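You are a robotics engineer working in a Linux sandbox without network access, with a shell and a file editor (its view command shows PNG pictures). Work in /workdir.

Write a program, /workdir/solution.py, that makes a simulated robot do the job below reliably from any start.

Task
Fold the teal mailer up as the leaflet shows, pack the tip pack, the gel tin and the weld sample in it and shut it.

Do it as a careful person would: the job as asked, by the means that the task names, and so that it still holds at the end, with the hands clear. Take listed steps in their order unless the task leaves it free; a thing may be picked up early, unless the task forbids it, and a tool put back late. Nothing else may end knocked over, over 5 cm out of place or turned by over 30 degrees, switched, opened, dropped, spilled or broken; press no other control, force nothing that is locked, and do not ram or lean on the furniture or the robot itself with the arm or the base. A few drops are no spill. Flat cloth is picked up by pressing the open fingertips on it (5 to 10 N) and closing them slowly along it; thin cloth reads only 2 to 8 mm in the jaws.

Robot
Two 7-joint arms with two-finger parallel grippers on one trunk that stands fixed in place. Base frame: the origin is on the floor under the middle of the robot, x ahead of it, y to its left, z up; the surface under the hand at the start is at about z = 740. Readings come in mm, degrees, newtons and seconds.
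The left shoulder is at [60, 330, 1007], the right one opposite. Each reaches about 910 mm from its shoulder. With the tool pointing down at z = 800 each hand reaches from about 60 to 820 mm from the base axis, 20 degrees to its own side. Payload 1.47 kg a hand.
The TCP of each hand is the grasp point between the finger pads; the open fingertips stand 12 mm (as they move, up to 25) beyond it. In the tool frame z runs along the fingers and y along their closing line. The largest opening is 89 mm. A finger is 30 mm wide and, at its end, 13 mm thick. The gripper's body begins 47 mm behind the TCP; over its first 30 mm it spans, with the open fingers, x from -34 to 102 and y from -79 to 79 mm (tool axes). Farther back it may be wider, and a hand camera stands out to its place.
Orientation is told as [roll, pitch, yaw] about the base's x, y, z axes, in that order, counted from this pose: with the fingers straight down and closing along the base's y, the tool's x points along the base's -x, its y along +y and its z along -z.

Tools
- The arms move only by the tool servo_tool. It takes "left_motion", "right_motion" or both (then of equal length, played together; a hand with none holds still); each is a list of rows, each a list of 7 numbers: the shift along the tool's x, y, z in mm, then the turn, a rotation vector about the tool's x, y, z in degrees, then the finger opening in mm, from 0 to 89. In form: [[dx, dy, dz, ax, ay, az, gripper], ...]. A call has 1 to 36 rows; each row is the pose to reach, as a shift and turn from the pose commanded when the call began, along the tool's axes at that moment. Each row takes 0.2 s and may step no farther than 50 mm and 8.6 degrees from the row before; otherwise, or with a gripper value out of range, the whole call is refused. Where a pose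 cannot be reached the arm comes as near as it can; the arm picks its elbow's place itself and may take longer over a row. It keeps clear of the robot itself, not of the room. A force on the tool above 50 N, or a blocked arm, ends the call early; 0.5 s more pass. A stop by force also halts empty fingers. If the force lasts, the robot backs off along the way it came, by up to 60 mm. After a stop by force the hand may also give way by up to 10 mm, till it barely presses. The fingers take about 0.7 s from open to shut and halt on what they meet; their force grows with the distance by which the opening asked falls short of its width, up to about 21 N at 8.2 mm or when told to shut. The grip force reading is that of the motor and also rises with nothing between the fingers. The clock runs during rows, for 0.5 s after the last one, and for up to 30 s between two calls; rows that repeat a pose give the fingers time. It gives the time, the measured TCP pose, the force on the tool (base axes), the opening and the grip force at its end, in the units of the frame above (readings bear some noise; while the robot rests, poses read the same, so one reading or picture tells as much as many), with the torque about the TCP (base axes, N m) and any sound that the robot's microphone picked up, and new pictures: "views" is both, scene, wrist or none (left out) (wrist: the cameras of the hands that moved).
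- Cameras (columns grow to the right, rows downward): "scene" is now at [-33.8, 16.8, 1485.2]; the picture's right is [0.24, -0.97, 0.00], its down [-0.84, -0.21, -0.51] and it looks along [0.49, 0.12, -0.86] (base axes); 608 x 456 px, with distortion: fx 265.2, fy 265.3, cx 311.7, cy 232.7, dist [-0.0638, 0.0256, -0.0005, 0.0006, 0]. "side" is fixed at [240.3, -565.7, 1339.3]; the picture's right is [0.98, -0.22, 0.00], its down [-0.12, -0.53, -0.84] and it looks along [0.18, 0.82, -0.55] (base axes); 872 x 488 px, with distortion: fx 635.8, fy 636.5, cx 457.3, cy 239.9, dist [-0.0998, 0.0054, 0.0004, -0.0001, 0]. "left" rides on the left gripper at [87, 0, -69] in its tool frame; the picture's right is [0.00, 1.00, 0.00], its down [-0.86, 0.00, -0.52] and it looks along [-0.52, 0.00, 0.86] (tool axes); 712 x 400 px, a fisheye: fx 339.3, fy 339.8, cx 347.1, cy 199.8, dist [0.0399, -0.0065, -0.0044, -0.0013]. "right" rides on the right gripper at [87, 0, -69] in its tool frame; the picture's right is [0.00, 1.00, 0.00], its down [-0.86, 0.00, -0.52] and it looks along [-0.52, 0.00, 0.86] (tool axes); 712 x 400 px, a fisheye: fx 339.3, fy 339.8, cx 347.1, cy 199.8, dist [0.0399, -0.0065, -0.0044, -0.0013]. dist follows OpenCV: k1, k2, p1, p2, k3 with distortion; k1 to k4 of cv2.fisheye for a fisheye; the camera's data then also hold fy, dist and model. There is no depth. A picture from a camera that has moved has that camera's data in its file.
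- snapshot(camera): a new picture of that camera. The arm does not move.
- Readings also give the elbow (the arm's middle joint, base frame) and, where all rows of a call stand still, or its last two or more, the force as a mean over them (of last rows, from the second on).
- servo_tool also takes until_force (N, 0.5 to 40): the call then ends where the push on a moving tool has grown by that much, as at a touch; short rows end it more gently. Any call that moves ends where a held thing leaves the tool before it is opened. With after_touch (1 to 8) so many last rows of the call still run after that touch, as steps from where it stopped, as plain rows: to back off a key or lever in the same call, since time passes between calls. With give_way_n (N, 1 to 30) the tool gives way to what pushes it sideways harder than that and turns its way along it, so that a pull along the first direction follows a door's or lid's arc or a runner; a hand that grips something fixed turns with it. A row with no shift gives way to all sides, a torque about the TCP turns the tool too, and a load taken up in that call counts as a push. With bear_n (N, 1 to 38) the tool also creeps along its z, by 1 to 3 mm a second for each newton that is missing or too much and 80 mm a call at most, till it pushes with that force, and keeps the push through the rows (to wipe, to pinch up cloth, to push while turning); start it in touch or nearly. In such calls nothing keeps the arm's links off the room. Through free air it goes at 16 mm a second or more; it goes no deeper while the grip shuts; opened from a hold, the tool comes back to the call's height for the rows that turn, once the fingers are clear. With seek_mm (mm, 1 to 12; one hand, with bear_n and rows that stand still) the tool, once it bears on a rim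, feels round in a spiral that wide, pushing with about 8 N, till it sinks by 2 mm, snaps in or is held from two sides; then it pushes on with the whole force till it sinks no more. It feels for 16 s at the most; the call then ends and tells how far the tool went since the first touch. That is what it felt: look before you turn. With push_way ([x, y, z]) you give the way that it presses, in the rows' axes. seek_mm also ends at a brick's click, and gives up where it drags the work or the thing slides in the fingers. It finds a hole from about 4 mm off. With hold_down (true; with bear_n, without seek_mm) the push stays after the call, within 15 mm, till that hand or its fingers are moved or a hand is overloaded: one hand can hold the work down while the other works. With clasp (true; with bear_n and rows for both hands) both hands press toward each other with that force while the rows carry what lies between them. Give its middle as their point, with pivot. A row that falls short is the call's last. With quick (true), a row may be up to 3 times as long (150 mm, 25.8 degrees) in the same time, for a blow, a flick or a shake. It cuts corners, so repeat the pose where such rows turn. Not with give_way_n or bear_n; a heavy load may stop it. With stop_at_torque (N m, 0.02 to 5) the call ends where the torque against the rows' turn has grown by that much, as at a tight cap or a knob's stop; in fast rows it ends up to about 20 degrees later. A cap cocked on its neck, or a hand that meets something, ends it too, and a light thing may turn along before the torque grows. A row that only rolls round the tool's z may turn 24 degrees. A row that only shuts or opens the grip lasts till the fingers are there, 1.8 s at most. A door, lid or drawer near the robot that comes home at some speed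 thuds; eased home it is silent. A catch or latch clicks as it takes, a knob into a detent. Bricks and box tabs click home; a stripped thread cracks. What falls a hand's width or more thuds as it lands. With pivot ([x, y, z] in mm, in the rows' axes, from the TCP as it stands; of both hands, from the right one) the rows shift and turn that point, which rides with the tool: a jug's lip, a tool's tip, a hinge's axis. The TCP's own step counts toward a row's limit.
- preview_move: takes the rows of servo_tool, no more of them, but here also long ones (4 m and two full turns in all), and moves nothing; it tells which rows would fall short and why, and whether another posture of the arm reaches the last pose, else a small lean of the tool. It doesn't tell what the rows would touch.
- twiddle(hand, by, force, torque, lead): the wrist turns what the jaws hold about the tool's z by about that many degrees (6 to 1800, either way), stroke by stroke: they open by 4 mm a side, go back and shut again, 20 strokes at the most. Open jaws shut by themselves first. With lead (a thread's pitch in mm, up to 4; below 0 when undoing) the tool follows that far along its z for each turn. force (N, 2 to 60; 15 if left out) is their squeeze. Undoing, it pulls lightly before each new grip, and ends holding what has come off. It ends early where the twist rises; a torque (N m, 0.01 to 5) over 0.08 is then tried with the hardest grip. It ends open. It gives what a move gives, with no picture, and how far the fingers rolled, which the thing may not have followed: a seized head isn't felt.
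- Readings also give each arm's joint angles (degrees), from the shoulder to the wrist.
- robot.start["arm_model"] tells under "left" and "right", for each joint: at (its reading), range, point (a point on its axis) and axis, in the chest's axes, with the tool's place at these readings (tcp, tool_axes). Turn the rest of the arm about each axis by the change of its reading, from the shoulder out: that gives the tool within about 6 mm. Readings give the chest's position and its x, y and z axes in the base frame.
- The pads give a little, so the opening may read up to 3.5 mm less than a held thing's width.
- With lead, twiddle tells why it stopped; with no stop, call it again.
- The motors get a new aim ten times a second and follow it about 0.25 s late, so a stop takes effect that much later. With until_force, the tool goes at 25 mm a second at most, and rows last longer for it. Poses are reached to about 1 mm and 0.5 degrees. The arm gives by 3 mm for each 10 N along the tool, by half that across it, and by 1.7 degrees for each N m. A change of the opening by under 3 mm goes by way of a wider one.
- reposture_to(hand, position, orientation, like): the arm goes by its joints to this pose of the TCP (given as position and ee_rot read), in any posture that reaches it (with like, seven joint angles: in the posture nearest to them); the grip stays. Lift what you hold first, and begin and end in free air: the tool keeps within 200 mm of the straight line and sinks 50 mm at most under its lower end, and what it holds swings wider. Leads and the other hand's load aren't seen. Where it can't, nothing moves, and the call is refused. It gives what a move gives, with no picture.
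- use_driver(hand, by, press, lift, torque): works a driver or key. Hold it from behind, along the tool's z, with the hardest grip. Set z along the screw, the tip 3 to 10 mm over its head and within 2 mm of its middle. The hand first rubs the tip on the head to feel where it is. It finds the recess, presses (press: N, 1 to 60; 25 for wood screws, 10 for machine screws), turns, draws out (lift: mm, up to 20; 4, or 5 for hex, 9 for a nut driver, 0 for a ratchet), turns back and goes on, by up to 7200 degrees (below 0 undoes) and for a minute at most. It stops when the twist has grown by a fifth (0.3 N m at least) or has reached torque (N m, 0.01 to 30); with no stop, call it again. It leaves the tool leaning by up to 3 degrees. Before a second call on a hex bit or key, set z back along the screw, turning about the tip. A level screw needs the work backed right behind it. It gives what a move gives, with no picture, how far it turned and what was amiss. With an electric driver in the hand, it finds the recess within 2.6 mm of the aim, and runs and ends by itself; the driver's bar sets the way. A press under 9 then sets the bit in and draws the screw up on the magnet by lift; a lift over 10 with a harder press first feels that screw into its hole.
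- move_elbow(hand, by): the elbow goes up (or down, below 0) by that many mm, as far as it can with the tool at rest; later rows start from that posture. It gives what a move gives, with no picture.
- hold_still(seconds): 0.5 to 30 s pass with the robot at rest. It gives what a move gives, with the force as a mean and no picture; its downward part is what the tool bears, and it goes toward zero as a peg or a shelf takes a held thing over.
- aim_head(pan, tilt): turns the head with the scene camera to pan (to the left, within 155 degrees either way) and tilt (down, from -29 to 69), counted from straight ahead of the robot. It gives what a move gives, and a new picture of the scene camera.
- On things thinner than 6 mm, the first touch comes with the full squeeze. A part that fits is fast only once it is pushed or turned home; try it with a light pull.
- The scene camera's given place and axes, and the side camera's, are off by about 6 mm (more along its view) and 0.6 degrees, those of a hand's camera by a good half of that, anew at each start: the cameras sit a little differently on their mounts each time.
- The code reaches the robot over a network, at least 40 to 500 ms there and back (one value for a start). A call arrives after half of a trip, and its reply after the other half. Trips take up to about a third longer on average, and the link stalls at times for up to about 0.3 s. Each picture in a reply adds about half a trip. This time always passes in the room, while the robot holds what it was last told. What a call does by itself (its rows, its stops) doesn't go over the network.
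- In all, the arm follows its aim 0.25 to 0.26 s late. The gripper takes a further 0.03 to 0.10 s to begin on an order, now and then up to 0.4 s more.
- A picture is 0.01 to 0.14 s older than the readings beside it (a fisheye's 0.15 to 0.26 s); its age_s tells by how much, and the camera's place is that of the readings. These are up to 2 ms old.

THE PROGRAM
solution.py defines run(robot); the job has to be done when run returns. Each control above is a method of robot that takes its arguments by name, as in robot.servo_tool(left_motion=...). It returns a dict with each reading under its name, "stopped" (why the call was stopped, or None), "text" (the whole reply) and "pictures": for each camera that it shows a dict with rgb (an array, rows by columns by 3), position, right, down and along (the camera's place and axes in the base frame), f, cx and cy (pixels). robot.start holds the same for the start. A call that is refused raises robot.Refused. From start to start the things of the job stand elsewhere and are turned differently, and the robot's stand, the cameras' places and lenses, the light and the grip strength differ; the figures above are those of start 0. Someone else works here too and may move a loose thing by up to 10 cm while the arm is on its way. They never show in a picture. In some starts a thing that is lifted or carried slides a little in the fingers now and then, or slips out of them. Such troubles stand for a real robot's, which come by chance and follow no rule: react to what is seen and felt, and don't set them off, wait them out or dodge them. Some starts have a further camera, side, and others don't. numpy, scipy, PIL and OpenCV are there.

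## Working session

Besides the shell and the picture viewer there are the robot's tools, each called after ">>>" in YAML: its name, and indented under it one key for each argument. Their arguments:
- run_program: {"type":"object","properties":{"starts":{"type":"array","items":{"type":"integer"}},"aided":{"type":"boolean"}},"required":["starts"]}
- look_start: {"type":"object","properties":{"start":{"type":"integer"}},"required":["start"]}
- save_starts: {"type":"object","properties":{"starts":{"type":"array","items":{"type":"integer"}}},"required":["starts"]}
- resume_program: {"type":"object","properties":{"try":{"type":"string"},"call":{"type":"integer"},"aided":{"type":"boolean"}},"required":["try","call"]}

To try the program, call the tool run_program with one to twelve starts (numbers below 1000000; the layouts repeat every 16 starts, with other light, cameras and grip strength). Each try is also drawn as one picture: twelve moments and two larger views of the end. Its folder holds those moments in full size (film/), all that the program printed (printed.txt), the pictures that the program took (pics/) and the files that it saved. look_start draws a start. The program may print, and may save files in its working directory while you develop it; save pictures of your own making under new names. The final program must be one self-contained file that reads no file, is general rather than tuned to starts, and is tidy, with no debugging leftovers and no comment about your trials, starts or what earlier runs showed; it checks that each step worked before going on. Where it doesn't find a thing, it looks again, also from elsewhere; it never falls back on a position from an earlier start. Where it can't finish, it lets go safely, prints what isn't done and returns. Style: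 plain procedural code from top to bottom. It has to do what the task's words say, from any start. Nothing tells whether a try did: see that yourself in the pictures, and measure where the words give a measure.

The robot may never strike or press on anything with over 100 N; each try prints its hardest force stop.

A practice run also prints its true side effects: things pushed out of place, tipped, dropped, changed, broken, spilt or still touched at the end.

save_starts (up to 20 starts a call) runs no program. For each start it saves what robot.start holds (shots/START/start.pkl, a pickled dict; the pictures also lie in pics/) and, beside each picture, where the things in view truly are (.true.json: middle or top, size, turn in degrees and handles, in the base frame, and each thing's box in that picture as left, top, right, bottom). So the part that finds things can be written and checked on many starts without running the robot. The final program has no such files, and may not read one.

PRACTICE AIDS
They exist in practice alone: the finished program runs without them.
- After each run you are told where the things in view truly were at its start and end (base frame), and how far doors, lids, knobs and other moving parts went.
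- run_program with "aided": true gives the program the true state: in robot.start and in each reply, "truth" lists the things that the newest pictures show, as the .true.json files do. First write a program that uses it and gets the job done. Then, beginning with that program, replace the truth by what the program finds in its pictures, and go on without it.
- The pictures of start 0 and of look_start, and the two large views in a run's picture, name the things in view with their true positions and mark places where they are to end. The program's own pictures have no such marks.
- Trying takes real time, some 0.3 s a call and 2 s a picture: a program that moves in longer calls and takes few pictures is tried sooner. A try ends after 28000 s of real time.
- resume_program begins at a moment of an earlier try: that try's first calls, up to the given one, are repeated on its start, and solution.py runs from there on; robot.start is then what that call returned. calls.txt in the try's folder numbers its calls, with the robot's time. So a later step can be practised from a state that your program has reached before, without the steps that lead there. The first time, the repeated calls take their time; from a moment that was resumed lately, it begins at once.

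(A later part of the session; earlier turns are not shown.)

```bash
cd /workdir && sed -n 186,290p runs/070_start144/log.txt | cut -c1-250; grep GOAL runs/070*/log.txt
```

```text
== checkpoint fold_back 455.5 real 796 err [-0.7  0.1  0.1] {'left front ear': 18, 'right front ear': 18}
457 hover<hover l [ 29 132 279] F [-1  0  0] g 89.0 e1.3   
463 travel<hover l [-226  -62  329] F [0 0 0] g 89.0 e1.1   
  posture left [ 18 -27 -30 120 -13  84  82]
465 hover<hover r [187 -15 279] F [ 1 -1  0] g 88.6 e2.3   
468 travel<hover r [398 153 328] F [0 0 0] g 88.6 e0.2   
  posture right [-115   28  146  120  -15   84  126]
470 hover<hover l [-226  -62  316] F [0 1 0] g 0.0 gf20 e1.2   
475 travel<hover l [-54 -11 170] F [0 0 0] g 0.0 gf20 e0.8   
  posture left [ 11 -21 -10 143   9  62 139]
477 hover<hover r [398 153 315] F [ 0 -1  0] g 0.2 gf20 e0.2   
482 travel<hover r [163  69 101] F [1 0 0] g 0.2 gf20 e1.7   
  posture right [-36  22  78 150   4  -8 141]
  look look<look err [-0.7 -0.4  0. ] {'left front ear': 17} mis 0.01 {'right back ear': -7, 'right front ear': -33} 2s
488 press_on<fold_ears l [-55 -11  75] F [-1  0  0] g 0.0 gf20 e1.0   
491 press_on<fold_ears l [-53 -11  10] F [-1  0  0] g 0.0 gf20 e1.0   
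493 press_on<fold_ears l [-54 -10   4] F [ 1 -3  6] g 0.0 gf20 e1.9   
494 bear<press_on l [-54 -10   3] F [ 2 -4 15] g 0.0 gf18 e5.4   
495 bear<press_on l [-54 -10   3] F [ 3 -8 25] g 0.0 gf17 e9.0   
496 bear<press_on l [-54 -10   3] F [ 1 -7 23] g 0.0 gf18 e7.9   
498 travel<push_ear r [139  84  51] F [ 0 -1  0] g 0.2 gf20 e1.6   
501 push_ear<fold_ears r [109  22  22] F [0 0 0] g 0.2 gf20 e1.2 back wall:90, right back ear:80  
506 push_ear<fold_ears r [109  22  22] F [1 0 0] g 0.2 gf19 e1.2   
508 push_ear<fold_ears r [170  12 121] F [ 0 -1  0] g 0.2 gf20 e1.5 back wall:87, lid:1, right back ear:44  
510 hover<hover r [170  12 270] F [0 0 0] g 0.2 gf20 e1.8   
518 travel<hover r [169  -1 120] F [-1  0  0] g 0.2 gf20 e1.2   
  posture right [-42  20 101 143 -76  32 -38]
  look look<look err [-0.   1.4 -0.7] {'left front ear': 17} mis 0.02 {'right back ear': 44} 1s
524 travel<push_ear r [155  56  48] F [-1 -1  0] g 0.2 gf19 e0.3   
528 push_ear<fold_ears r [65 16 19] F [1 0 0] g 0.2 gf19 e2.0 back wall:82, right back ear:143  
533 push_ear<fold_ears r [96 20 19] F [0 0 1] g 0.2 gf19 e1.5 back wall:80, right back ear:98, x:387  
535 push_ear<fold_ears r [156  10 118] F [0 0 0] g 0.2 gf20 e1.3 right back ear:81  
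537 travel<push_ear r [123 -97  46] F [ 0 -1  0] g 0.2 gf20 e1.8   
542 push_ear<fold_ears r [ 66 -17  16] F [-1  0  1] g 0.2 gf20 e0.9 front wall:87, right front ear:155  
547 push_ear<fold_ears r [ 97 -21  17] F [1 0 1] g 0.2 gf20 e1.3 front wall:84, right front ear:111  
549 push_ear<fold_ears r [158 -33 117] F [1 1 0] g 0.2 gf19 e2.3 right front ear:88  
551 lift_off<fold_ears l [-51 -12 166] F [-1  0  0] g 0.0 gf20 e1.1   
  look look<look err [-0.4  1.  -0.1] {'left front ear': 16} mis 0.01 {'right back ear': 81, 'right front ear': 88, 'front wall': 84, 'back wall': 78} 3s
== checkpoint fold_ears_right 558.0 real 984 err [-0.4  1.  -0.1] {'left front ear': 16}
560 hover<hover l [-55 -10 279] F [1 0 0] g 88.4 e0.6   
565 travel<hover l [-225  -62  329] F [0 0 0] g 88.4 e0.6   
  posture left [ 17 -26 -30 120 -13  84  82]
567 hover<hover r [160 -32 280] F [0 0 0] g 88.8 e1.5   
574 travel<hover r [399 154 329] F [0 0 0] g 88.8 e0.6   
  posture right [-114   28  146  120  -15   85  126]
576 hover<hover r [399 154 316] F [1 1 0] g 0.1 gf19 e0.6   
583 travel<hover r [ 54 -11 170] F [0 1 0] g 0.1 gf19 e1.2   
  posture right [  6  28  61 105 -29  52 -83]
585 hover<hover l [-225  -62  316] F [1 0 0] g 0.0 gf20 e0.6   
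590 travel<hover l [-166   70  100] F [ 0 -1  0] g 0.0 gf20 e1.0   
  posture left [-36  24  19 109  23  74  42]
  look look<look err [ 0.2  0.3 -0. ] {} mis 0.00 {'left back ear': -8, 'left front ear': -33} 2s
596 press_on<fold_ears r [ 55 -10  74] F [0 0 0] g 0.1 gf19 e0.8   
599 press_on<fold_ears r [ 54 -10  11] F [0 1 4] g 0.1 gf19 e1.5 front wall:93, x:383  
601 press_on<fold_ears r [53 -9  9] F [ 4  0 14] g 0.1 gf19 e7.8   
602 bear<press_on r [ 53 -10   8] F [ 4  1 18] g 0.1 gf20 e9.4   
603 bear<press_on r [53 -9  7] F [ 5  1 19] g 0.1 gf19 e11.2   
604 bear<press_on r [52 -9  6] F [ 5  3 22] g 0.1 gf20 e12.7   
606 travel<push_ear l [-140   85   53] F [0 1 0] g 0.0 gf20 e1.1   
608 push_ear<fold_ears l [-134   45   23] F [-1  1  1] g 0.0 gf19 e0.0 back wall:85, left back ear:7, right back ear:76, x:372, y:230, yaw:-107  stops so far: 1, the hardest at 50 N | stopped in row 9 (right hand): the force on the tool passed its li
PRINT Trouble with turning the left ears in: stopped in row 9 (right hand): the force on the tool passed its limit at 50 N (the readings are from after the stop); the commanded pose is now the measured one.
610 let_go<achieve l [-134   45   22] F [1 0 0] g 11.5 e0.3 left back ear:15  stops so far: 1, the hardest at 50 N
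611 let_go<achieve l [-170   45   70] F [0 1 0] g 12.3 e0.7 front wall:91, left back ear:6  stops so far: 1, the hardest at 50 N
613 let_go<achieve r [51 -8  5] F [ 0 -1  5] g 11.6 e1.8 x:370  stops so far: 1, the hardest at 50 N
614 let_go<achieve r [64 -8 61] F [1 0 0] g 12.2 e1.6 y:228  stops so far: 1, the hardest at 50 N
617 hover<hover l [-179   44  281] F [-1  0 -1] g 88.9 e0.9   stops so far: 1, the hardest at 50 N
621 travel<hover l [-226  -64  329] F [ 0 -1  1] g 88.9 e1.2   stops so far: 1, the hardest at 50 N
  posture left [ 19 -27 -31 120 -13  84  82]
624 hover<hover r [ 67  -8 278] F [-1  1  0] g 88.7 e1.7   stops so far: 1, the hardest at 50 N
631 travel<hover r [399 152 329] F [ 0  0 -1] g 88.7 e0.8   stops so far: 1, the hardest at 50 N
  posture right [-114   28  146  120  -16   85  126]
  look look_afresh<achieve err [-0.2 -0.7  0.2] {'back wall': -7, 'lid': 12, 'left back ear': 7, 'right back ear': 6} mis 0.00 {'back wall': 77, 'base': 1, 'front wall': 91, 'lid': 12} 30s
661 hover<hover r [403 146 316] F [-1  0 -1] g 0.1 gf19 e0.6   stops so far: 1, the hardest at 50 N
668 travel<hover r [ 54 -10 170] F [0 0 1] g 0.1 gf19 e0.6   stops so far: 1, the hardest at 50 N
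  posture right [  5  27  63 107 -29  51 -85]
670 hover<hover l [-233  -35  316] F [0 0 0] g 0.2 gf18 e0.9   stops so far: 1, the hardest at 50 N
675 travel<hover l [-165   69  100] F [0 0 1] g 0.2 gf19 e0.6   stops so far: 1, the hardest at 50 N
  posture left [-49  20  30 116  22  71  44]
  look look<look err [-0.6  0.4  0.2] {'lid': 10} mis 0.01 {'left back ear': 10, 'left front ear': -33} 2s
681 press_on<fold_ears r [ 55 -10  74] F [0 0 0] g 0.1 gf20 e0.7   stops so far: 1, the hardest at 50 N
685 press_on<fold_ears r [ 53 -10  15] F [0 1 2] g 0.1 gf19 e0.0 front wall:93  stops so far: 1, the hardest at 50 N | stopped in row 13 (right hand): the force on the tool changed by as much as was asked; the commanded pose now lies on the row's lin
PRINT Trouble with turning the left ears in: something is under the holding hand.
686 let_go<achieve l [-163   70   99] F [0 0 0] g 12.3 e0.1   stops so far: 1, the hardest at 50 N
688 let_go<achieve l [-201   69  146] F [0 0 1] g 12.3 e1.0   stops so far: 1, the hardest at 50 N
690 let_go<achieve r [ 54 -10  14] F [ 0  0 -1] g 11.9 e1.4   stops so far: 1, the hardest at 50 N
691 let_go<achieve r [67 -9 72] F [0 0 0] g 11.9 e2.1   stops so far: 1, the hardest at 50 N
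694 hover<hover l [-210   70  282] F [ 0  0 -1] g 88.7 e1.4   stops so far: 1, the hardest at 50 N
698 travel<hover l [-231  -34  328] F [-1  0  0] g 88.7 e0.4   stops so far: 1, the hardest at 50 N
  posture left [ 18 -27 -30 120 -13  83  82]
701 hover<hover r [ 69 -10 279] F [0 0 0] g 88.9 e0.5   stops so far: 1, the hardest at 50 N
708 travel<hover r [404 147 328] F [ 0 -1  0] g 88.9 e0.9   stops so far: 1, the hardest at 50 N
  posture right [-114   28  146  120  -16   84  126]
  look look_afresh<achieve err [-0.5 -0.6  0.4] {'back wall': -8, 'lid': 13, 'left back ear': 8} mis 0.00 {'back wall': 76, 'base': 1, 'front wall': 92, 'lid': 14} 31s
738 hover<hover r [402 153 315] F [1 0 0] g 0.1 gf19 e0.9   stops so far: 1, the hardest at 50 N
746 travel<hover r [ 55  -9 170] F [-1  0 -1] g 0.1 gf19 e1.4   stops so far: 1, the hardest at 50 N
  posture right [  5  27  63 107 -28  51 -84]
748 hover<hover l [-231  -36  315] F [0 0 0] g 0.0 gf20 e0.5   stops so far: 1, the hardest at 50 N
753 travel<hover l [-165   69  101] F [1 1 0] g 0.0 gf20 e1.1   stops so far: 1, the hardest at 50 N
  posture left [-47  20  28 115  22  72  43]
  look look<look err [-0.4  0.4  0.4] {'back wall': -7, 'lid': 12} mis 0.01 {'left back ear': 11, 'left front ear': -33} 2s
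759 press_on<fold_ears r [ 55 -10  74] F [ 0  0 -1] g 0.1 gf19 e1.2   stops so far: 1, the hardest at 50 N
763 press_on<fold_ears r [53 -9 16] F [0 1 3] g 0.1 gf19 e0.0 y:230  stops so far: 1, the hardest at 50 N | stopped in row 13 (right hand): the force on the tool changed by as much as was asked; the commanded pose now lies on the row's line, as far a
PRINT Trouble with turning the left ears in: something is under the holding hand.
764 let_go<achieve l [-164   68  100] F [0 0 0] g 12.1 e0.0   stops so far: 1, the hardest at 50 N
766 let_go<achieve l [-201   67  147] F [ 0 -1  0] g 12.1 e0.9   stops so far: 1, the hardest at 50 N
runs/070_start144/log.txt:GOAL {'x': 385, 'y': 225, 'yaw': -110}
runs/070_start145/log.txt:GOAL {'x': 380, 'y': 245, 'yaw': -107}
runs/070_start146/log.txt:GOAL {'x': 385, 'y': 240, 'yaw': -107}
runs/070_start147/log.txt:GOAL {'x': 420, 'y': 250, 'yaw': -105}
runs/070_start148/log.txt:GOAL {'x': 420, 'y': 205, 'yaw': -111}
runs/070_start149/log.txt:GOAL {'x': 420, 'y': 260, 'yaw': -103}
```

```bash
cd /workdir && sed -n '95,135p;222,290p' runs/070_start149/log.txt | cut -c1-230
```

```text
204 press_on<raise_front l [45 80 78] F [ 0  0 -1] g 0.1 gf20 e0.8   
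207 press_on<raise_front l [45 80 13] F [-1  1  0] g 0.1 gf20 e1.2   
208 press_on<raise_front l [45 80  8] F [ 0 -4  9] g 0.1 gf20 e2.5   
209 bear<press_on l [45 80  7] F [ 1 -5 15] g 0.1 gf19 e5.0   
210 bear<press_on l [45 81  7] F [ 2 -9 22] g 0.1 gf20 e7.3   
211 catch_edge<raise_front r [ 43 -93  52] F [0 1 0] g 50.0 e1.8   
214 catch_edge<raise_front r [ 45 -92   7] F [ 0 -1  0] g 50.0 e0.3   
215 catch_edge<raise_front r [ 46 -91   4] F [-1  0  2] g 50.0 e1.8   
216 catch_edge<raise_front r [ 45 -90   4] F [ 2 -3  4] g 50.5 e2.2   
217 catch_edge<raise_front r [ 44 -86   3] F [ 1 -2  4] g 50.5 e1.9   
218 catch_edge<raise_front r [ 45 -83   4] F [ 1 -2  3] g 50.5 e2.3   
219 catch_edge<raise_front r [ 44 -83   3] F [ 1 -5  6] g 50.4 gf3 e3.7   
220 catch_edge<raise_front r [ 44 -83   3] F [ 1 -6  4] g 51.1 gf3 e5.0   
221 catch_edge<raise_front r [ 44 -82   3] F [ 2 -7  6] g 51.1 gf4 e6.6   
222 catch_edge<raise_front r [ 44 -81   3] F [ 1 -6  4] g 51.1 gf4 e7.0 x:430  
223 catch_edge<raise_front r [ 44 -80   3] F [ 1 -8  4] g 51.3 gf4 e8.1   
228 raise_front<achieve r [ 44 -54  86] F [ 1 -9  3] g 51.3 gf4 e0.0 base:28, front wall:8, back wall:28, x:432  right hand out of reach, approached as far as the arm can: row 18 (row 18: the arm would meet the other arm; short by
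PRINT Trouble with raising the front wall: the right hand cannot reach its place.
230 let_go<achieve l [44 86  9] F [1 0 2] g 11.9 e2.6 base:5, front wall:0, back wall:5, x:435  
231 let_go<achieve l [16 93 48] F [ 0  0 -1] g 11.9 e10.1   
232 let_go<achieve r [ 45 -46  88] F [0 0 0] g 62.1 e0.1   
234 let_go<achieve r [ 44 -51 136] F [0 1 1] g 62.1 e0.0   right hand out of reach, approached as far as the arm can: row 4 (row 4: the arm would meet the other arm; short by 11.0 mm and 0.0 degrees)
236 hover<hover l [ 10  99 272] F [-1  1  0] g 88.9 e8.6   
241 travel<hover l [-184  -76  329] F [ 0 -1 -1] g 88.9 e0.9   
  posture left [ 18 -26 -30 120 -13  84  82]
243 hover<hover r [ 44 -52 279] F [0 1 0] g 88.8 e0.2   
248 travel<hover r [454  89 328] F [0 1 0] g 88.8 e1.1   
  posture right [-114   28  146  120  -16   84  126]
  look look_afresh<achieve err [ 0.1  0.4 -0.2] {} mis 0.00 {'back wall': 5, 'base': 5, 'front wall': 2, 'lid': 0} 33s
281 hover<hover r [455  79 317] F [-1  0 -1] g 50.2 e1.0   
287 travel<hover r [ 45 -93 134] F [0 0 0] g 50.2 e1.2   
  posture right [ 41  40  37  80 -31  69   6]
289 hover<hover l [-184  -82  316] F [0 0 0] g 0.1 gf21 e0.9   
294 travel<hover l [ 45  80 150] F [0 0 0] g 0.1 gf22 e0.7   
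  posture left [-54  35  68 107  -4  73  -2]
  look look<look err [-0.2  0.8 -0.2] {} mis 0.00 {} 0s
297 press_on<raise_front l [44 81 81] F [1 1 0] g 0.1 gf22 e3.3   
300 press_on<raise_front l [45 81 14] F [-1  1  0] g 0.1 gf22 e0.7   
302 press_on<raise_front l [45 81  8] F [-2 -2  7] g 0.1 gf22 e2.9   
302 bear<press_on l [45 81  7] F [ 0 -5 14] g 0.1 gf22 e5.7   
303 bear<press_on l [45 80  7] F [ 0 -6 20] g 0.1 gf22 e8.2   
482 fold_back<achieve l [29 84 62] F [0 0 0] g 0.0 gf20 e1.2 back wall:86, lid:8, left back ear:-7, right back ear:-7, yaw:-101  
484 fold_back<achieve l [ 29 125 261] F [ 1 -1  0] g 0.0 gf20 e1.3   
486 lift_off<fold_back r [184 -20 150] F [0 1 0] g 48.5 e1.9   
  look look<look err [-0.2  0.9 -0.5] {'left front ear': 16, 'right front ear': 15} mis 0.02 {'back wall': 86, 'lid': 9} 1s
== checkpoint fold_back 490.3 real 886 err [-0.2  0.9 -0.5] {'left front ear': 16, 'right front ear': 15}
492 hover<hover l [ 30 134 280] F [1 0 0] g 88.9 e0.8   
496 travel<hover l [-187  -64  328] F [0 1 0] g 88.9 e0.3   
  posture left [ 18 -26 -30 120 -13  84  82]
497 hover<hover r [188 -15 281] F [0 1 0] g 88.5 e2.4   
501 travel<hover r [459  67 329] F [-1  0  0] g 88.6 e1.0   
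  posture right [-114   28  146  120  -15   84  126]
503 hover<hover l [-186  -64  315] F [0 0 0] g 0.0 gf22 e1.0   
506 travel<hover l [-54 -11 169] F [0 1 0] g 0.0 gf22 e1.4   
  posture left [  9 -15 -14 138   9  60 140]
508 hover<hover r [460  67 316] F [-1  0 -1] g 0.0 gf21 e0.9   
512 travel<hover r [166  69 100] F [0 1 0] g 0.0 gf21 e1.4   
  posture right [-18  30  61 132   9   4 125]
  look look<look err [ 0.3  0.7 -0.6] {'left front ear': 15} mis 0.01 {'right back ear': -6, 'right front ear': -32} 2s
517 press_on<fold_ears l [-54  -7  77] F [0 0 5] g 0.0 gf22 e3.3 base:20, front wall:89, lid:61, tuck flap:7, left outer wall:3  
520 press_on<fold_ears l [-54  -9  29] F [ 0 -1  4] g 0.0 gf22 e0.0 base:18, front wall:80, back wall:19, lid:114, tuck flap:5, left back ear:0  stopped in row 12 (left hand): the force on the tool changed by as much as was asked;
PRINT Trouble with turning the right ears in: something is under the holding hand.
521 let_go<achieve l [-54 -10  28] F [-1 -1  3] g 12.0 e1.6   
523 let_go<achieve l [-65 -10  86] F [0 0 0] g 12.0 e1.9 base:0, lid:62, tuck flap:1, left back ear:-4, left outer wall:0, right back ear:-4  
524 let_go<achieve r [166  69 100] F [0 0 0] g 11.9 e0.0   
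525 let_go<achieve r [204  70 147] F [0 1 0] g 11.9 e1.8 back wall:40  
528 hover<hover l [-68  -7 278] F [0 0 0] g 88.8 e3.6   
531 travel<hover l [-188  -66  329] F [0 0 0] g 88.8 e1.1   
  posture left [ 18 -27 -30 120 -13  84  82]
533 hover<hover r [212  70 281] F [0 0 0] g 88.7 e1.1   
537 travel<hover r [460  67 328] F [0 1 0] g 88.7 e0.4   
  posture right [-114   28  145  120  -16   85  126]
  look look_afresh<achieve err [-0.4  0.6 -0.3] {'back wall': 25, 'lid': -34, 'tuck flap': 17, 'left front ear': 31, 'left back ear': -7, 'left lid wing': -8, 'right back ear': -11} mis 0.02 {'back wall': 64, 'base': 1, 'front wal
567 hover<hover l [-188  -64  316] F [ 0 -1  0] g 0.1 gf22 e0.6   
571 travel<hover l [-54 -10 170] F [ 0 -1  0] g 0.1 gf22 e0.4   
  posture left [  7 -15 -12 138  10  60 140]
572 hover<hover r [459  65 315] F [0 1 0] g 0.1 gf22 e0.7   
577 travel<hover r [164  69 101] F [-1  0  1] g 0.1 gf22 e1.6   
  posture right [-18  30  61 132   9   4 125]
  look look<look err [ 0.5  0.6 -0.2] {'back wall': 24, 'lid': -33, 'tuck flap': 17, 'left front ear': 29, 'left back ear': -8, 'left lid wing': -8, 'right back ear': -15} mis 0.03 {'right back ear': -20, 'right front ear': -32} 3
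582 press_on<fold_ears l [-54  -9  74] F [0 0 1] g 0.1 gf22 e1.3   
585 press_on<fold_ears l [-54 -10  12] F [ 0 -1  0] g 0.1 gf22 e1.2   
586 press_on<fold_ears l [-54  -9   4] F [ 1 -2  5] g 0.1 gf22 e2.4   
587 bear<press_on l [-54  -9   4] F [ 1 -4 12] g 0.1 gf21 e5.9   
588 bear<press_on l [-54  -9   3] F [ 1 -6 23] g 0.1 gf22 e9.5   
589 travel<push_ear r [139  84  52] F [ 0 -1  0] g 0.1 gf22 e1.2 x:428  
592 push_ear<fold_ears r [109  24  23] F [-1  0 -1] g 0.1 gf22 e0.7   
597 push_ear<fold_ears r [109  24  23] F [ 0  0 -1] g 0.1 gf22 e0.8   
599 push_ear<fold_ears r [169  14 121] F [ 0  0 -1] g 0.1 gf22 e1.0 lid:60  
601 hover<hover r [171  13 270] F [0 1 2] g 0.1 gf22 e1.5   
609 travel<hover r [171   0 121] F [0 0 0] g 0.1 gf22 e1.1   
  posture right [-15  16  65 134 -66  19 -59]
  look look<look err [-0.8  0.2 -0.6] {'back wall': 22, 'lid': -32, 'tuck flap': 17, 'left front ear': 29, 'left back ear': -8, 'left lid wing': -9, 'right back ear': -10} mis 0.04 {'right back ear': -15} 1s
613 travel<push_ear r [132  90  47] F [0 1 0] g 0.1 gf22 e1.5 x:431, yaw:-99  
618 push_ear<fold_ears r [64 17 18] F [ 0  0 -1] g 0.1 gf22 e1.1 x:433, y:265  
622 push_ear<fold_ears r [96 20 18] F [0 0 0] g 0.1 gf22 e1.0   
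624 push_ear<fold_ears r [154   9 119] F [1 0 1] g 0.1 gf22 e2.7 lid:61  
626 travel<push_ear r [124 -95  48] F [0 0 0] g 0.1 gf22 e1.7   
631 push_ear<fold_ears r [ 64 -18  15] F [0 1 0] g 0.1 gf22 e2.7 front wall:85, right front ear:162  
635 push_ear<fold_ears r [ 96 -22  17] F [1 0 0] g 0.1 gf22 e1.3 front wall:81, right front ear:119  
637 push_ear<fold_ears r [158 -31 117] F [0 0 1] g 0.1 gf22 e2.0 right front ear:91  
639 lift_off<fold_ears l [-52 -10 164] F [1 0 0] g 0.1 gf22 e1.7 x:431  
  look look<look err [0.4 0.5 0.3] {'back wall': 23, 'lid': -32, 'tuck flap': 17, 'left front ear': 29, 'left back ear': -8, 'left lid wing': -8, 'right back ear': -8} mis 0.02 {'right back ear': -12, 'right front ear': 91, 'front
PRINT Trouble with turning the right ears in: the right back ear stands at -12 degrees.
644 let_go<achieve l [-52 -10 163] F [0 0 1] g 12.1 e0.0   
646 let_go<achieve l [-65 -10 222] F [0 0 0] g 12.1 e1.0   
648 let_go<achieve r [156 -42 117] F [-1  0  0] g 12.1 e0.4   
649 let_go<achieve r [171 -42 173] F [0 0 1] g 12.1 e2.7   
651 hover<hover l [-67 -10 278] F [-1  0  1] g 88.8 e0.9   
654 travel<hover l [-190  -57  327] F [-1  1 -1] g 88.8 e1.2   
```

```bash
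cd /workdir && for f in runs/06[5-9]*/log.txt runs/070*/log.txt; do echo -n "$(echo $f | cut -d/ -f2) "; grep -E "press_on<fold_ears" $f | sed -E 's/^[0-9]+ press_on<fold_ears //; s/g 0\.[0-9] gf[0-9]+ //; s/  */ /g; s/\[ /[/g; s/right /R/g; s/left /L/g' | awk '{printf "%s | ", $0}' | cut -c1-260; echo; done | cut -c1-280
```

```text
065_start80 l [-55 -10 74] F [0 -1 -1] e1.3  | l [-53 -10 11] F [0 0 -1] e0.9  | l [-54 -10 4] F [0 -2 5] e2.3  | r [54 -9 72] F [0 -1 0] e2.1  | r [55 -10 10] F [0 0 0] e0.9 front wall:86, x:382, y:247  | r [54 -10 4] F [2 0 4] e2.8  | 

065_start81 l [-56 -12 76] F [0 0 0] e3.4  | l [-53 -10 10] F [0 0 0] e1.3  | l [-53 -9 4] F [1 -2 6] e2.4  | r [55 -11 73] F [0 -1 0] e1.9  | r [55 -10 11] F [0 0 2] e1.0 front wall:93, x:377, y:246, yaw:-107  | r [53 -10 8] F [2 2 13] e7.2  | 

065_start82 l [-54 -11 75] F [0 0 1] e0.8  | l [-53 -10 11] F [0 0 0] e0.8  | l [-54 -9 4] F [0 -1 5] e2.5  | r [54 -10 74] F [0 -1 2] e0.4  | r [54 -10 11] F [-1 0 2] e1.2 front wall:93, x:379, yaw:-107  | r [54 -9 4] F [2 1 6] e3.4 front wall:89, y:246  | 

065_start83 l [-54 -10 76] F [-1 1 -1] e1.4  | l [-55 -10 11] F [0 0 0] e1.0  | l [-54 -9 4] F [-1 -2 5] e2.4  | r [52 -9 73] F [0 -1 0] e2.5  | r [55 -10 10] F [0 -1 1] e0.9 front wall:93, Rfront ear:82, x:417, yaw:-103  | r [54 -9 4] F [2 1 6] e2.7 front wall:88, y:251 

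065_start84 l [-55 -9 76] F [0 1 0] e1.8  | l [-54 -10 11] F [1 0 0] e0.4  | l [-54 -9 4] F [0 -3 5] e2.7  | r [54 -15 71] F [0 0 0] e5.5  | r [52 -10 10] F [0 0 0] e1.6 front wall:83, x:422  | r [52 -11 3] F [1 0 6] e3.3 y:199  | 

065_start85 l [-53 -10 75] F [0 0 0] e0.6  | l [-53 -11 11] F [0 0 0] e0.9  | l [-53 -10 4] F [0 -2 6] e2.5  | r [52 -10 75] F [0 -1 0] e2.1  | r [53 -9 10] F [0 1 3] e1.5 front wall:93, x:430, yaw:-106  | r [54 -7 3] F [2 1 6] e3.5 front wall:89, y:241  | 

065_start86 l [-55 -10 75] F [1 0 0] e1.1  | l [-55 -10 11] F [0 0 1] e0.9  | l [-55 -10 4] F [0 -2 4] e2.7  | r [53 -9 75] F [0 -1 0] e1.4  | r [53 -10 11] F [0 1 2] e0.9 front wall:93, x:377  | r [54 -9 3] F [2 2 6] e2.7 front wall:89, y:248, yaw:-109  | 

065_start89 l [-55 -11 76] F [1 1 0] e1.9  | l [-55 -10 11] F [0 0 0] e1.0  | l [-54 -10 4] F [1 -1 4] e2.4  | r [56 -9 73] F [-1 0 0] e2.2  | r [55 -9 9] F [0 0 0] e2.0 front wall:88, x:370, y:236  | r [55 -9 4] F [1 0 5] e2.8  | 

065_start90 l [-53 -12 75] F [0 0 0] e2.4  | l [-53 -10 11] F [-1 0 0] e1.0  | l [-53 -10 4] F [1 -3 5] e2.5  | r [56 -11 75] F [1 0 0] e2.5  | r [54 -10 10] F [-1 1 2] e0.5 front wall:93, x:348, y:179  | r [54 -10 3] F [1 1 8] e2.4 front wall:87, Rfront ear:82, yaw:-121 

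065_start91 l [-53 -11 74] F [0 -1 -1] e1.3  | l [-53 -12 11] F [0 0 -1] e2.3  | l [-53 -10 4] F [1 -1 5] e2.7  | r [53 -13 76] F [1 0 1] e3.7  | r [53 -11 10] F [0 0 0] e1.4 front wall:85, x:373, y:245  | r [53 -10 4] F [0 -1 4] e3.0  | 

065_start92 l [-56 -12 72] F [0 0 0] e3.4  | l [-54 -8 10] F [0 0 -1] e1.9  | l [-53 -9 4] F [-1 -2 9] e2.2  | r [55 -10 72] F [0 0 -1] e2.0  | r [53 -11 10] F [0 1 1] e1.5 front wall:93, Rfront ear:82, x:372, y:224  | r [54 -10 4] F [1 1 6] e2.8 front wall:88, yaw:-113  

065_start94 l [-52 -10 78] F [1 0 0] e3.6  | l [-52 -10 11] F [-1 1 -1] e1.7  | l [-52 -11 4] F [1 -1 4] e2.8  | r [55 -8 73] F [0 0 1] e2.6  | r [54 -9 9] F [-1 -1 0] e1.7 x:388  | r [54 -8 4] F [3 0 6] e3.1  | 

066_start100 l [-53 -10 74] F [0 0 0] e1.0  | l [-53 -10 11] F [1 0 0] e1.1  | l [-53 -10 4] F [0 -1 5] e2.5  | r [54 -10 73] F [-1 1 -1] e0.8  | r [53 -10 10] F [0 0 1] e1.0 front wall:93, x:409, y:205, yaw:-112  | r [53 -10 3] F [2 1 5] e2.4 front wall:88, Rfront ear:82 

066_start101 l [-54 -10 74] F [0 0 0] e0.6  | l [-55 -9 11] F [1 0 0] e1.7  | l [-55 -8 4] F [1 -1 4] e3.4  | r [54 -12 73] F [0 0 0] e1.8  | r [55 -10 10] F [0 0 0] e0.6 x:431  | r [54 -10 4] F [3 0 7] e2.8 y:242  | 

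066_start102 l [-54 -9 76] F [1 0 0] e1.7  | l [-53 -9 10] F [-1 -1 -1] e1.4  | l [-54 -9 4] F [-2 -3 7] e2.2  | r [53 -10 73] F [0 -1 0] e0.8  | r [53 -9 10] F [0 0 0] e1.5 front wall:93, x:382, y:266, yaw:-104  | r [53 -10 4] F [2 0 5] e3.0 front wall:88  | 

066_start103 l [-52 -11 76] F [0 0 0] e2.3  | l [-54 -10 10] F [-1 1 0] e1.0  | l [-55 -9 4] F [1 -2 6] e2.6  | r [52 -13 78] F [0 -1 0] e5.0  | r [53 -11 10] F [1 -1 0] e1.2 front wall:92, x:418, yaw:-101  | r [53 -11 4] F [1 0 4] e3.0 front wall:88, y:261  | 

066_start104 l [-54 -10 76] F [1 0 -1] e1.2  | l [-55 -9 11] F [-1 0 -1] e1.3  | l [-54 -10 4] F [-2 -3 7] e1.8  | r [53 -11 75] F [0 0 0] e1.4  | r [52 -10 11] F [1 0 3] e2.1 front wall:93, x:377, yaw:-103  | r [51 -9 9] F [1 1 13] e8.3  | 

066_start106 l [-54 -10 74] F [-1 1 -1] e0.8  | l [-54 -10 11] F [1 -1 0] e0.4  | l [-54 -9 4] F [1 -2 6] e2.4  | r [54 -10 74] F [0 0 0] e0.4  | r [54 -8 9] F [1 0 0] e1.4 x:352  | r [53 -8 4] F [2 -1 6] e3.4 y:189  | 

066_start108 l [-53 -9 74] F [0 -1 0] e1.6  | l [-52 -9 11] F [0 0 0] e2.5  | l [-52 -9 4] F [1 -2 7] e3.0  | r [55 -12 72] F [-1 1 0] e2.9  | r [54 -10 12] F [0 -1 4] e1.8 front wall:93, x:366, y:206, yaw:-114  | r [54 -9 8] F [5 1 14] e7.5  | 

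066_start109 l [-53 -10 77] F [0 0 0] e2.7  | l [-55 -10 11] F [1 0 0] e0.8  | l [-55 -10 4] F [0 -2 6] e2.1  | r [51 -10 74] F [1 0 1] e3.0  | r [54 -10 11] F [0 0 2] e0.7 front wall:93, x:365, yaw:-110  | r [54 -9 3] F [2 0 6] e2.5 front wall:90, x:363, y:239  | 

066_start111 l [-54 -10 76] F [1 0 1] e1.5  | l [-53 -10 12] F [0 0 0] e1.5  | l [-54 -10 4] F [-1 -2 5] e2.0  | r [54 -11 75] F [0 0 -1] e1.3  | r [53 -11 12] F [0 1 2] e2.5 front wall:93, x:379, y:277, yaw:-102  | r [53 -10 9] F [1 1 10] e8.0  | 

066_start96 l [-55 -12 76] F [0 0 0] e2.5  | l [-52 -11 11] F [0 1 0] e2.4  | l [-54 -11 4] F [0 -1 5] e2.0  | r [55 -10 74] F [0 0 0] e1.4  | r [54 -8 10] F [0 0 0] e1.5 x:383  | r [53 -8 3] F [3 -1 5] e2.9  | 

066_start97 l [-55 -12 74] F [0 0 -1] e2.1  | l [-54 -10 11] F [0 1 -1] e0.5  | l [-55 -9 4] F [-1 -2 8] e2.3  | r [52 -10 75] F [-1 0 0] e2.0  | r [53 -10 11] F [1 0 1] e1.0 front wall:93, Rfront ear:82, x:378, yaw:-108  | r [54 -11 4] F [1 0 6] e2.8 front wall:88, Rfron

066_start99 l [-53 -10 76] F [0 0 1] e1.4  | l [-54 -9 11] F [0 0 0] e1.0  | l [-53 -10 4] F [2 -1 6] e2.3  | r [53 -9 76] F [0 0 0] e2.7  | r [52 -9 11] F [0 1 4] e2.3 front wall:93, x:421  | r [52 -8 9] F [0 1 12] e8.1  | 

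067_start104 l [-55 -10 76] F [0 -1 0] e1.7  | l [-54 -10 11] F [1 -1 0] e0.5  | l [-55 -10 4] F [0 -1 4] e2.7  | r [55 -10 75] F [1 0 -1] e1.5  | r [54 -9 10] F [0 0 0] e1.1 front wall:87, x:377, y:273  | r [52 -9 4] F [-1 -1 4] e3.3  | 

067_start114 l [-54 -12 76] F [0 1 0] e2.4  | l [-56 -12 11] F [-1 0 -1] e2.5  | l [-56 -12 4] F [-1 -3 7] e3.0  | r [54 -10 75] F [-1 0 0] e1.4  | r [55 -9 10] F [0 1 4] e1.3 front wall:93, x:380, yaw:-107  | r [55 -8 4] F [3 2 8] e3.5 front wall:90, x:378  | 

067_start115 l [-51 -12 72] F [0 0 1] e4.1  | l [-53 -9 10] F [0 0 0] e1.6  | l [-55 -8 4] F [1 -3 8] e2.6  | r [54 -11 72] F [-1 -1 0] e2.1  | r [54 -10 11] F [-1 1 2] e1.3 front wall:93, x:421, y:252, yaw:-104  | r [53 -9 9] F [2 1 11] e7.8  | 

067_start116 l [-54 -10 77] F [0 0 0] e2.4  | l [-54 -9 11] F [1 0 0] e0.8  | l [-55 -9 4] F [0 -2 6] e2.6  | r [57 -9 75] F [0 0 -1] e3.2  | r [55 -9 12] F [0 0 1] e1.8 front wall:93, x:384  | r [54 -10 9] F [6 1 14] e7.9 y:213  | 

067_start117 l [-54 -10 74] F [0 1 0] e0.9  | l [-54 -9 11] F [0 0 0] e1.0  | l [-54 -9 4] F [1 -2 5] e2.4  | r [52 -10 75] F [0 0 1] e2.0  | r [54 -10 11] F [-1 0 0] e0.9 front wall:92, x:430, y:239, yaw:-103  | r [53 -9 4] F [1 1 3] e3.1 front wall:89  | 

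067_start119 l [-55 -10 75] F [1 0 -1] e0.7  | l [-54 -10 11] F [0 0 1] e0.6  | l [-55 -10 4] F [0 -3 6] e2.2  | r [54 -10 74] F [0 0 1] e0.5  | r [55 -10 10] F [-1 1 0] e1.0 front wall:84, x:424, y:241  | r [54 -9 4] F [2 1 4] e3.2  | 

067_start120 l [-54 -13 77] F [-1 0 1] e3.5  | l [-54 -10 11] F [0 0 0] e0.3  | l [-55 -10 4] F [0 0 6] e2.7  | r [57 -9 74] F [0 0 0] e2.9  | r [54 -8 11] F [1 0 3] e1.9 front wall:93, x:379, yaw:-103  | r [53 -6 5] F [0 1 2] e5.6  | 

067_start121 l [-55 -10 73] F [-1 0 0] e1.8  | l [-55 -9 11] F [0 -1 -1] e1.0  | l [-55 -10 4] F [0 -2 6] e2.3  | r [54 -8 75] F [0 1 0] e1.9  | r [53 -10 11] F [0 0 0] e1.1  | r [54 -10 4] F [1 1 4] e2.9  | 

067_start123 l [-54 -10 76] F [0 0 0] e1.1  | l [-55 -9 12] F [0 0 0] e1.6  | l [-55 -9 4] F [-1 -1 5] e3.1  | r [53 -11 74] F [0 1 0] e1.1  | r [53 -11 9] F [-1 0 0] e1.7 x:381  | r [52 -11 4] F [1 -1 5] e3.5  | 

067_start124 l [-55 -10 75] F [0 0 0] e1.5  | l [-55 -10 11] F [0 0 -1] e1.2  | l [-54 -9 4] F [2 0 5] e2.7  | r [54 -12 73] F [0 0 -1] e2.0  | r [55 -12 10] F [0 0 -1] e1.6 front wall:86, x:375, yaw:-108  | r [54 -11 4] F [3 0 6] e3.1  | 

067_start125 l [-55 -11 72] F [0 0 0] e2.7  | l [-54 -10 10] F [1 0 1] e0.5  | l [-54 -10 4] F [0 -2 8] e2.3  | r [57 -11 75] F [0 0 0] e3.4  | r [55 -10 10] F [0 1 0] e1.4  | r [55 -10 4] F [2 0 6] e3.0  | 

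067_start126 l [-53 -9 76] F [1 0 1] e1.3  | l [-52 -10 10] F [0 -1 0] e2.3  | l [-52 -10 4] F [1 -3 7] e2.7  | r [53 -8 73] F [0 0 0] e2.4  | r [53 -10 10] F [-1 0 2] e1.2 front wall:93, x:390, y:246, yaw:-107  | r [53 -9 3] F [2 1 6] e3.0 front wall:91  | 

069_start134 l [-54 -12 75] F [0 0 0] e1.5  | l [-54 -10 10] F [0 0 1] e0.7  | l [-55 -10 4] F [0 -3 5] e2.4  | r [54 -11 75] F [0 0 0] e1.9  | r [55 -9 10] F [-1 0 1] e1.2 front wall:93, x:379, y:245, yaw:-108  | r [54 -10 4] F [1 0 4] e2.8 front wall:88, Rfront ear:82  |

069_start135 l [-54 -7 76] F [0 0 -1] e3.5  | l [-54 -9 10] F [0 0 0] e1.1  | l [-54 -8 4] F [1 -1 6] e3.1  | r [55 -12 74] F [0 0 0] e2.0  | r [56 -11 11] F [1 1 1] e2.3 front wall:93, x:420, yaw:-103  | r [54 -7 7] F [-1 2 3] e7.2  | 

069_start140 l [-54 -9 74] F [0 1 0] e1.8  | l [-54 -9 11] F [0 1 -1] e1.0  | l [-55 -8 3] F [2 -1 7] e2.7  | r [56 -10 73] F [0 0 0] e1.9  | r [53 -11 9] F [0 0 0] e1.0 front wall:88, x:370, y:228  | r [53 -9 3] F [2 0 6] e2.8  | 

069_start141 l [-53 -13 75] F [0 1 0] e2.6  | l [-57 -9 11] F [-1 0 0] e2.7  | l [-56 -9 4] F [0 -1 5] e2.8  | r [56 -8 73] F [0 0 0] e3.3  | r [53 -11 10] F [-1 1 2] e1.3 front wall:93, x:366, yaw:-109  | r [54 -11 3] F [3 1 9] e2.5 front wall:88, x:364  | 

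069_start142 l [-55 -8 77] F [-1 1 0] e3.5  | l [-52 -9 11] F [0 0 0] e1.8  | l [-53 -8 4] F [1 -2 6] e3.0  | r [54 -9 74] F [0 -1 0] e0.8  | r [53 -10 11] F [-1 1 3] e1.4 front wall:93, x:375, y:221  | r [54 -10 4] F [1 1 6] e2.7 front wall:88, Rfront ear:81, yaw:-113  | 

069_start143 l [-53 -10 75] F [0 0 0] e0.7  | l [-54 -9 11] F [0 0 0] e1.1  | l [-54 -9 4] F [0 -2 6] e2.2  | r [52 -11 74] F [0 -1 0] e2.0  | r [52 -9 11] F [0 1 2] e2.4 front wall:93, x:381, yaw:-101  | r [53 -10 4] F [1 2 6] e2.9 front wall:88, Rfront ear:81, x:379  | 

070_start144 l [-55 -11 75] F [-1 0 0] e1.0  | l [-53 -11 10] F [-1 0 0] e1.0  | l [-54 -10 4] F [1 -3 6] e1.9  | r [55 -10 74] F [0 0 0] e0.8  | r [54 -10 11] F [0 1 4] e1.5 front wall:93, x:383  | r [53 -9 9] F [4 0 14] e7.8  | r [55 -10 74] F [0 0 0] e0.7 stops so far: 

070_start145 l [-53 -9 76] F [-1 0 0] e2.4  | l [-53 -10 12] F [0 0 0] e1.2  | l [-54 -10 4] F [1 -2 5] e2.4  | r [55 -10 75] F [-1 -1 -1] e1.3  | r [55 -9 10] F [0 0 0] e1.5  | r [54 -10 4] F [2 0 5] e2.7 y:247  | 

070_start146 l [-54 -10 77] F [0 1 1] e2.0  | l [-54 -10 11] F [0 0 1] e0.2  | l [-53 -10 4] F [2 0 6] e2.3  | r [54 -9 72] F [1 0 0] e2.4  | r [53 -9 12] F [1 1 4] e2.2 front wall:93, x:382, y:243, yaw:-107  | r [51 -8 9] F [1 1 12] e8.8  | 

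070_start147 l [-58 -6 74] F [0 0 0] e5.1  | l [-53 -10 12] F [0 0 0] e1.8  | l [-53 -11 4] F [0 -2 6] e2.3  | r [52 -9 76] F [-1 0 0] e3.3  | r [54 -9 11] F [0 2 0] e1.4 front wall:91, x:420  | r [53 -9 4] F [-1 1 3] e3.1 front wall:87, x:418  | 

070_start148 l [-56 -8 80] F [-1 0 0] e5.9  | l [-55 -9 11] F [0 0 0] e1.0  | l [-54 -8 4] F [1 -1 5] e2.7  | r [55 -9 74] F [0 0 1] e1.4  | r [54 -9 11] F [1 0 0] e1.7  | r [53 -8 4] F [2 0 5] e3.4  | 

070_start149 l [-54 -7 77] F [0 0 5] e3.3 base:20, front wall:89, lid:61, tuck flap:7, Louter wall:3  | l [-54 -9 29] F [0 -1 4] e0.0 base:18, front wall:80, back wall:19, lid:114, tuck flap:5, Lback ear:0 stopped in row 12 (Lhand): the force on the tool changed by as much
```

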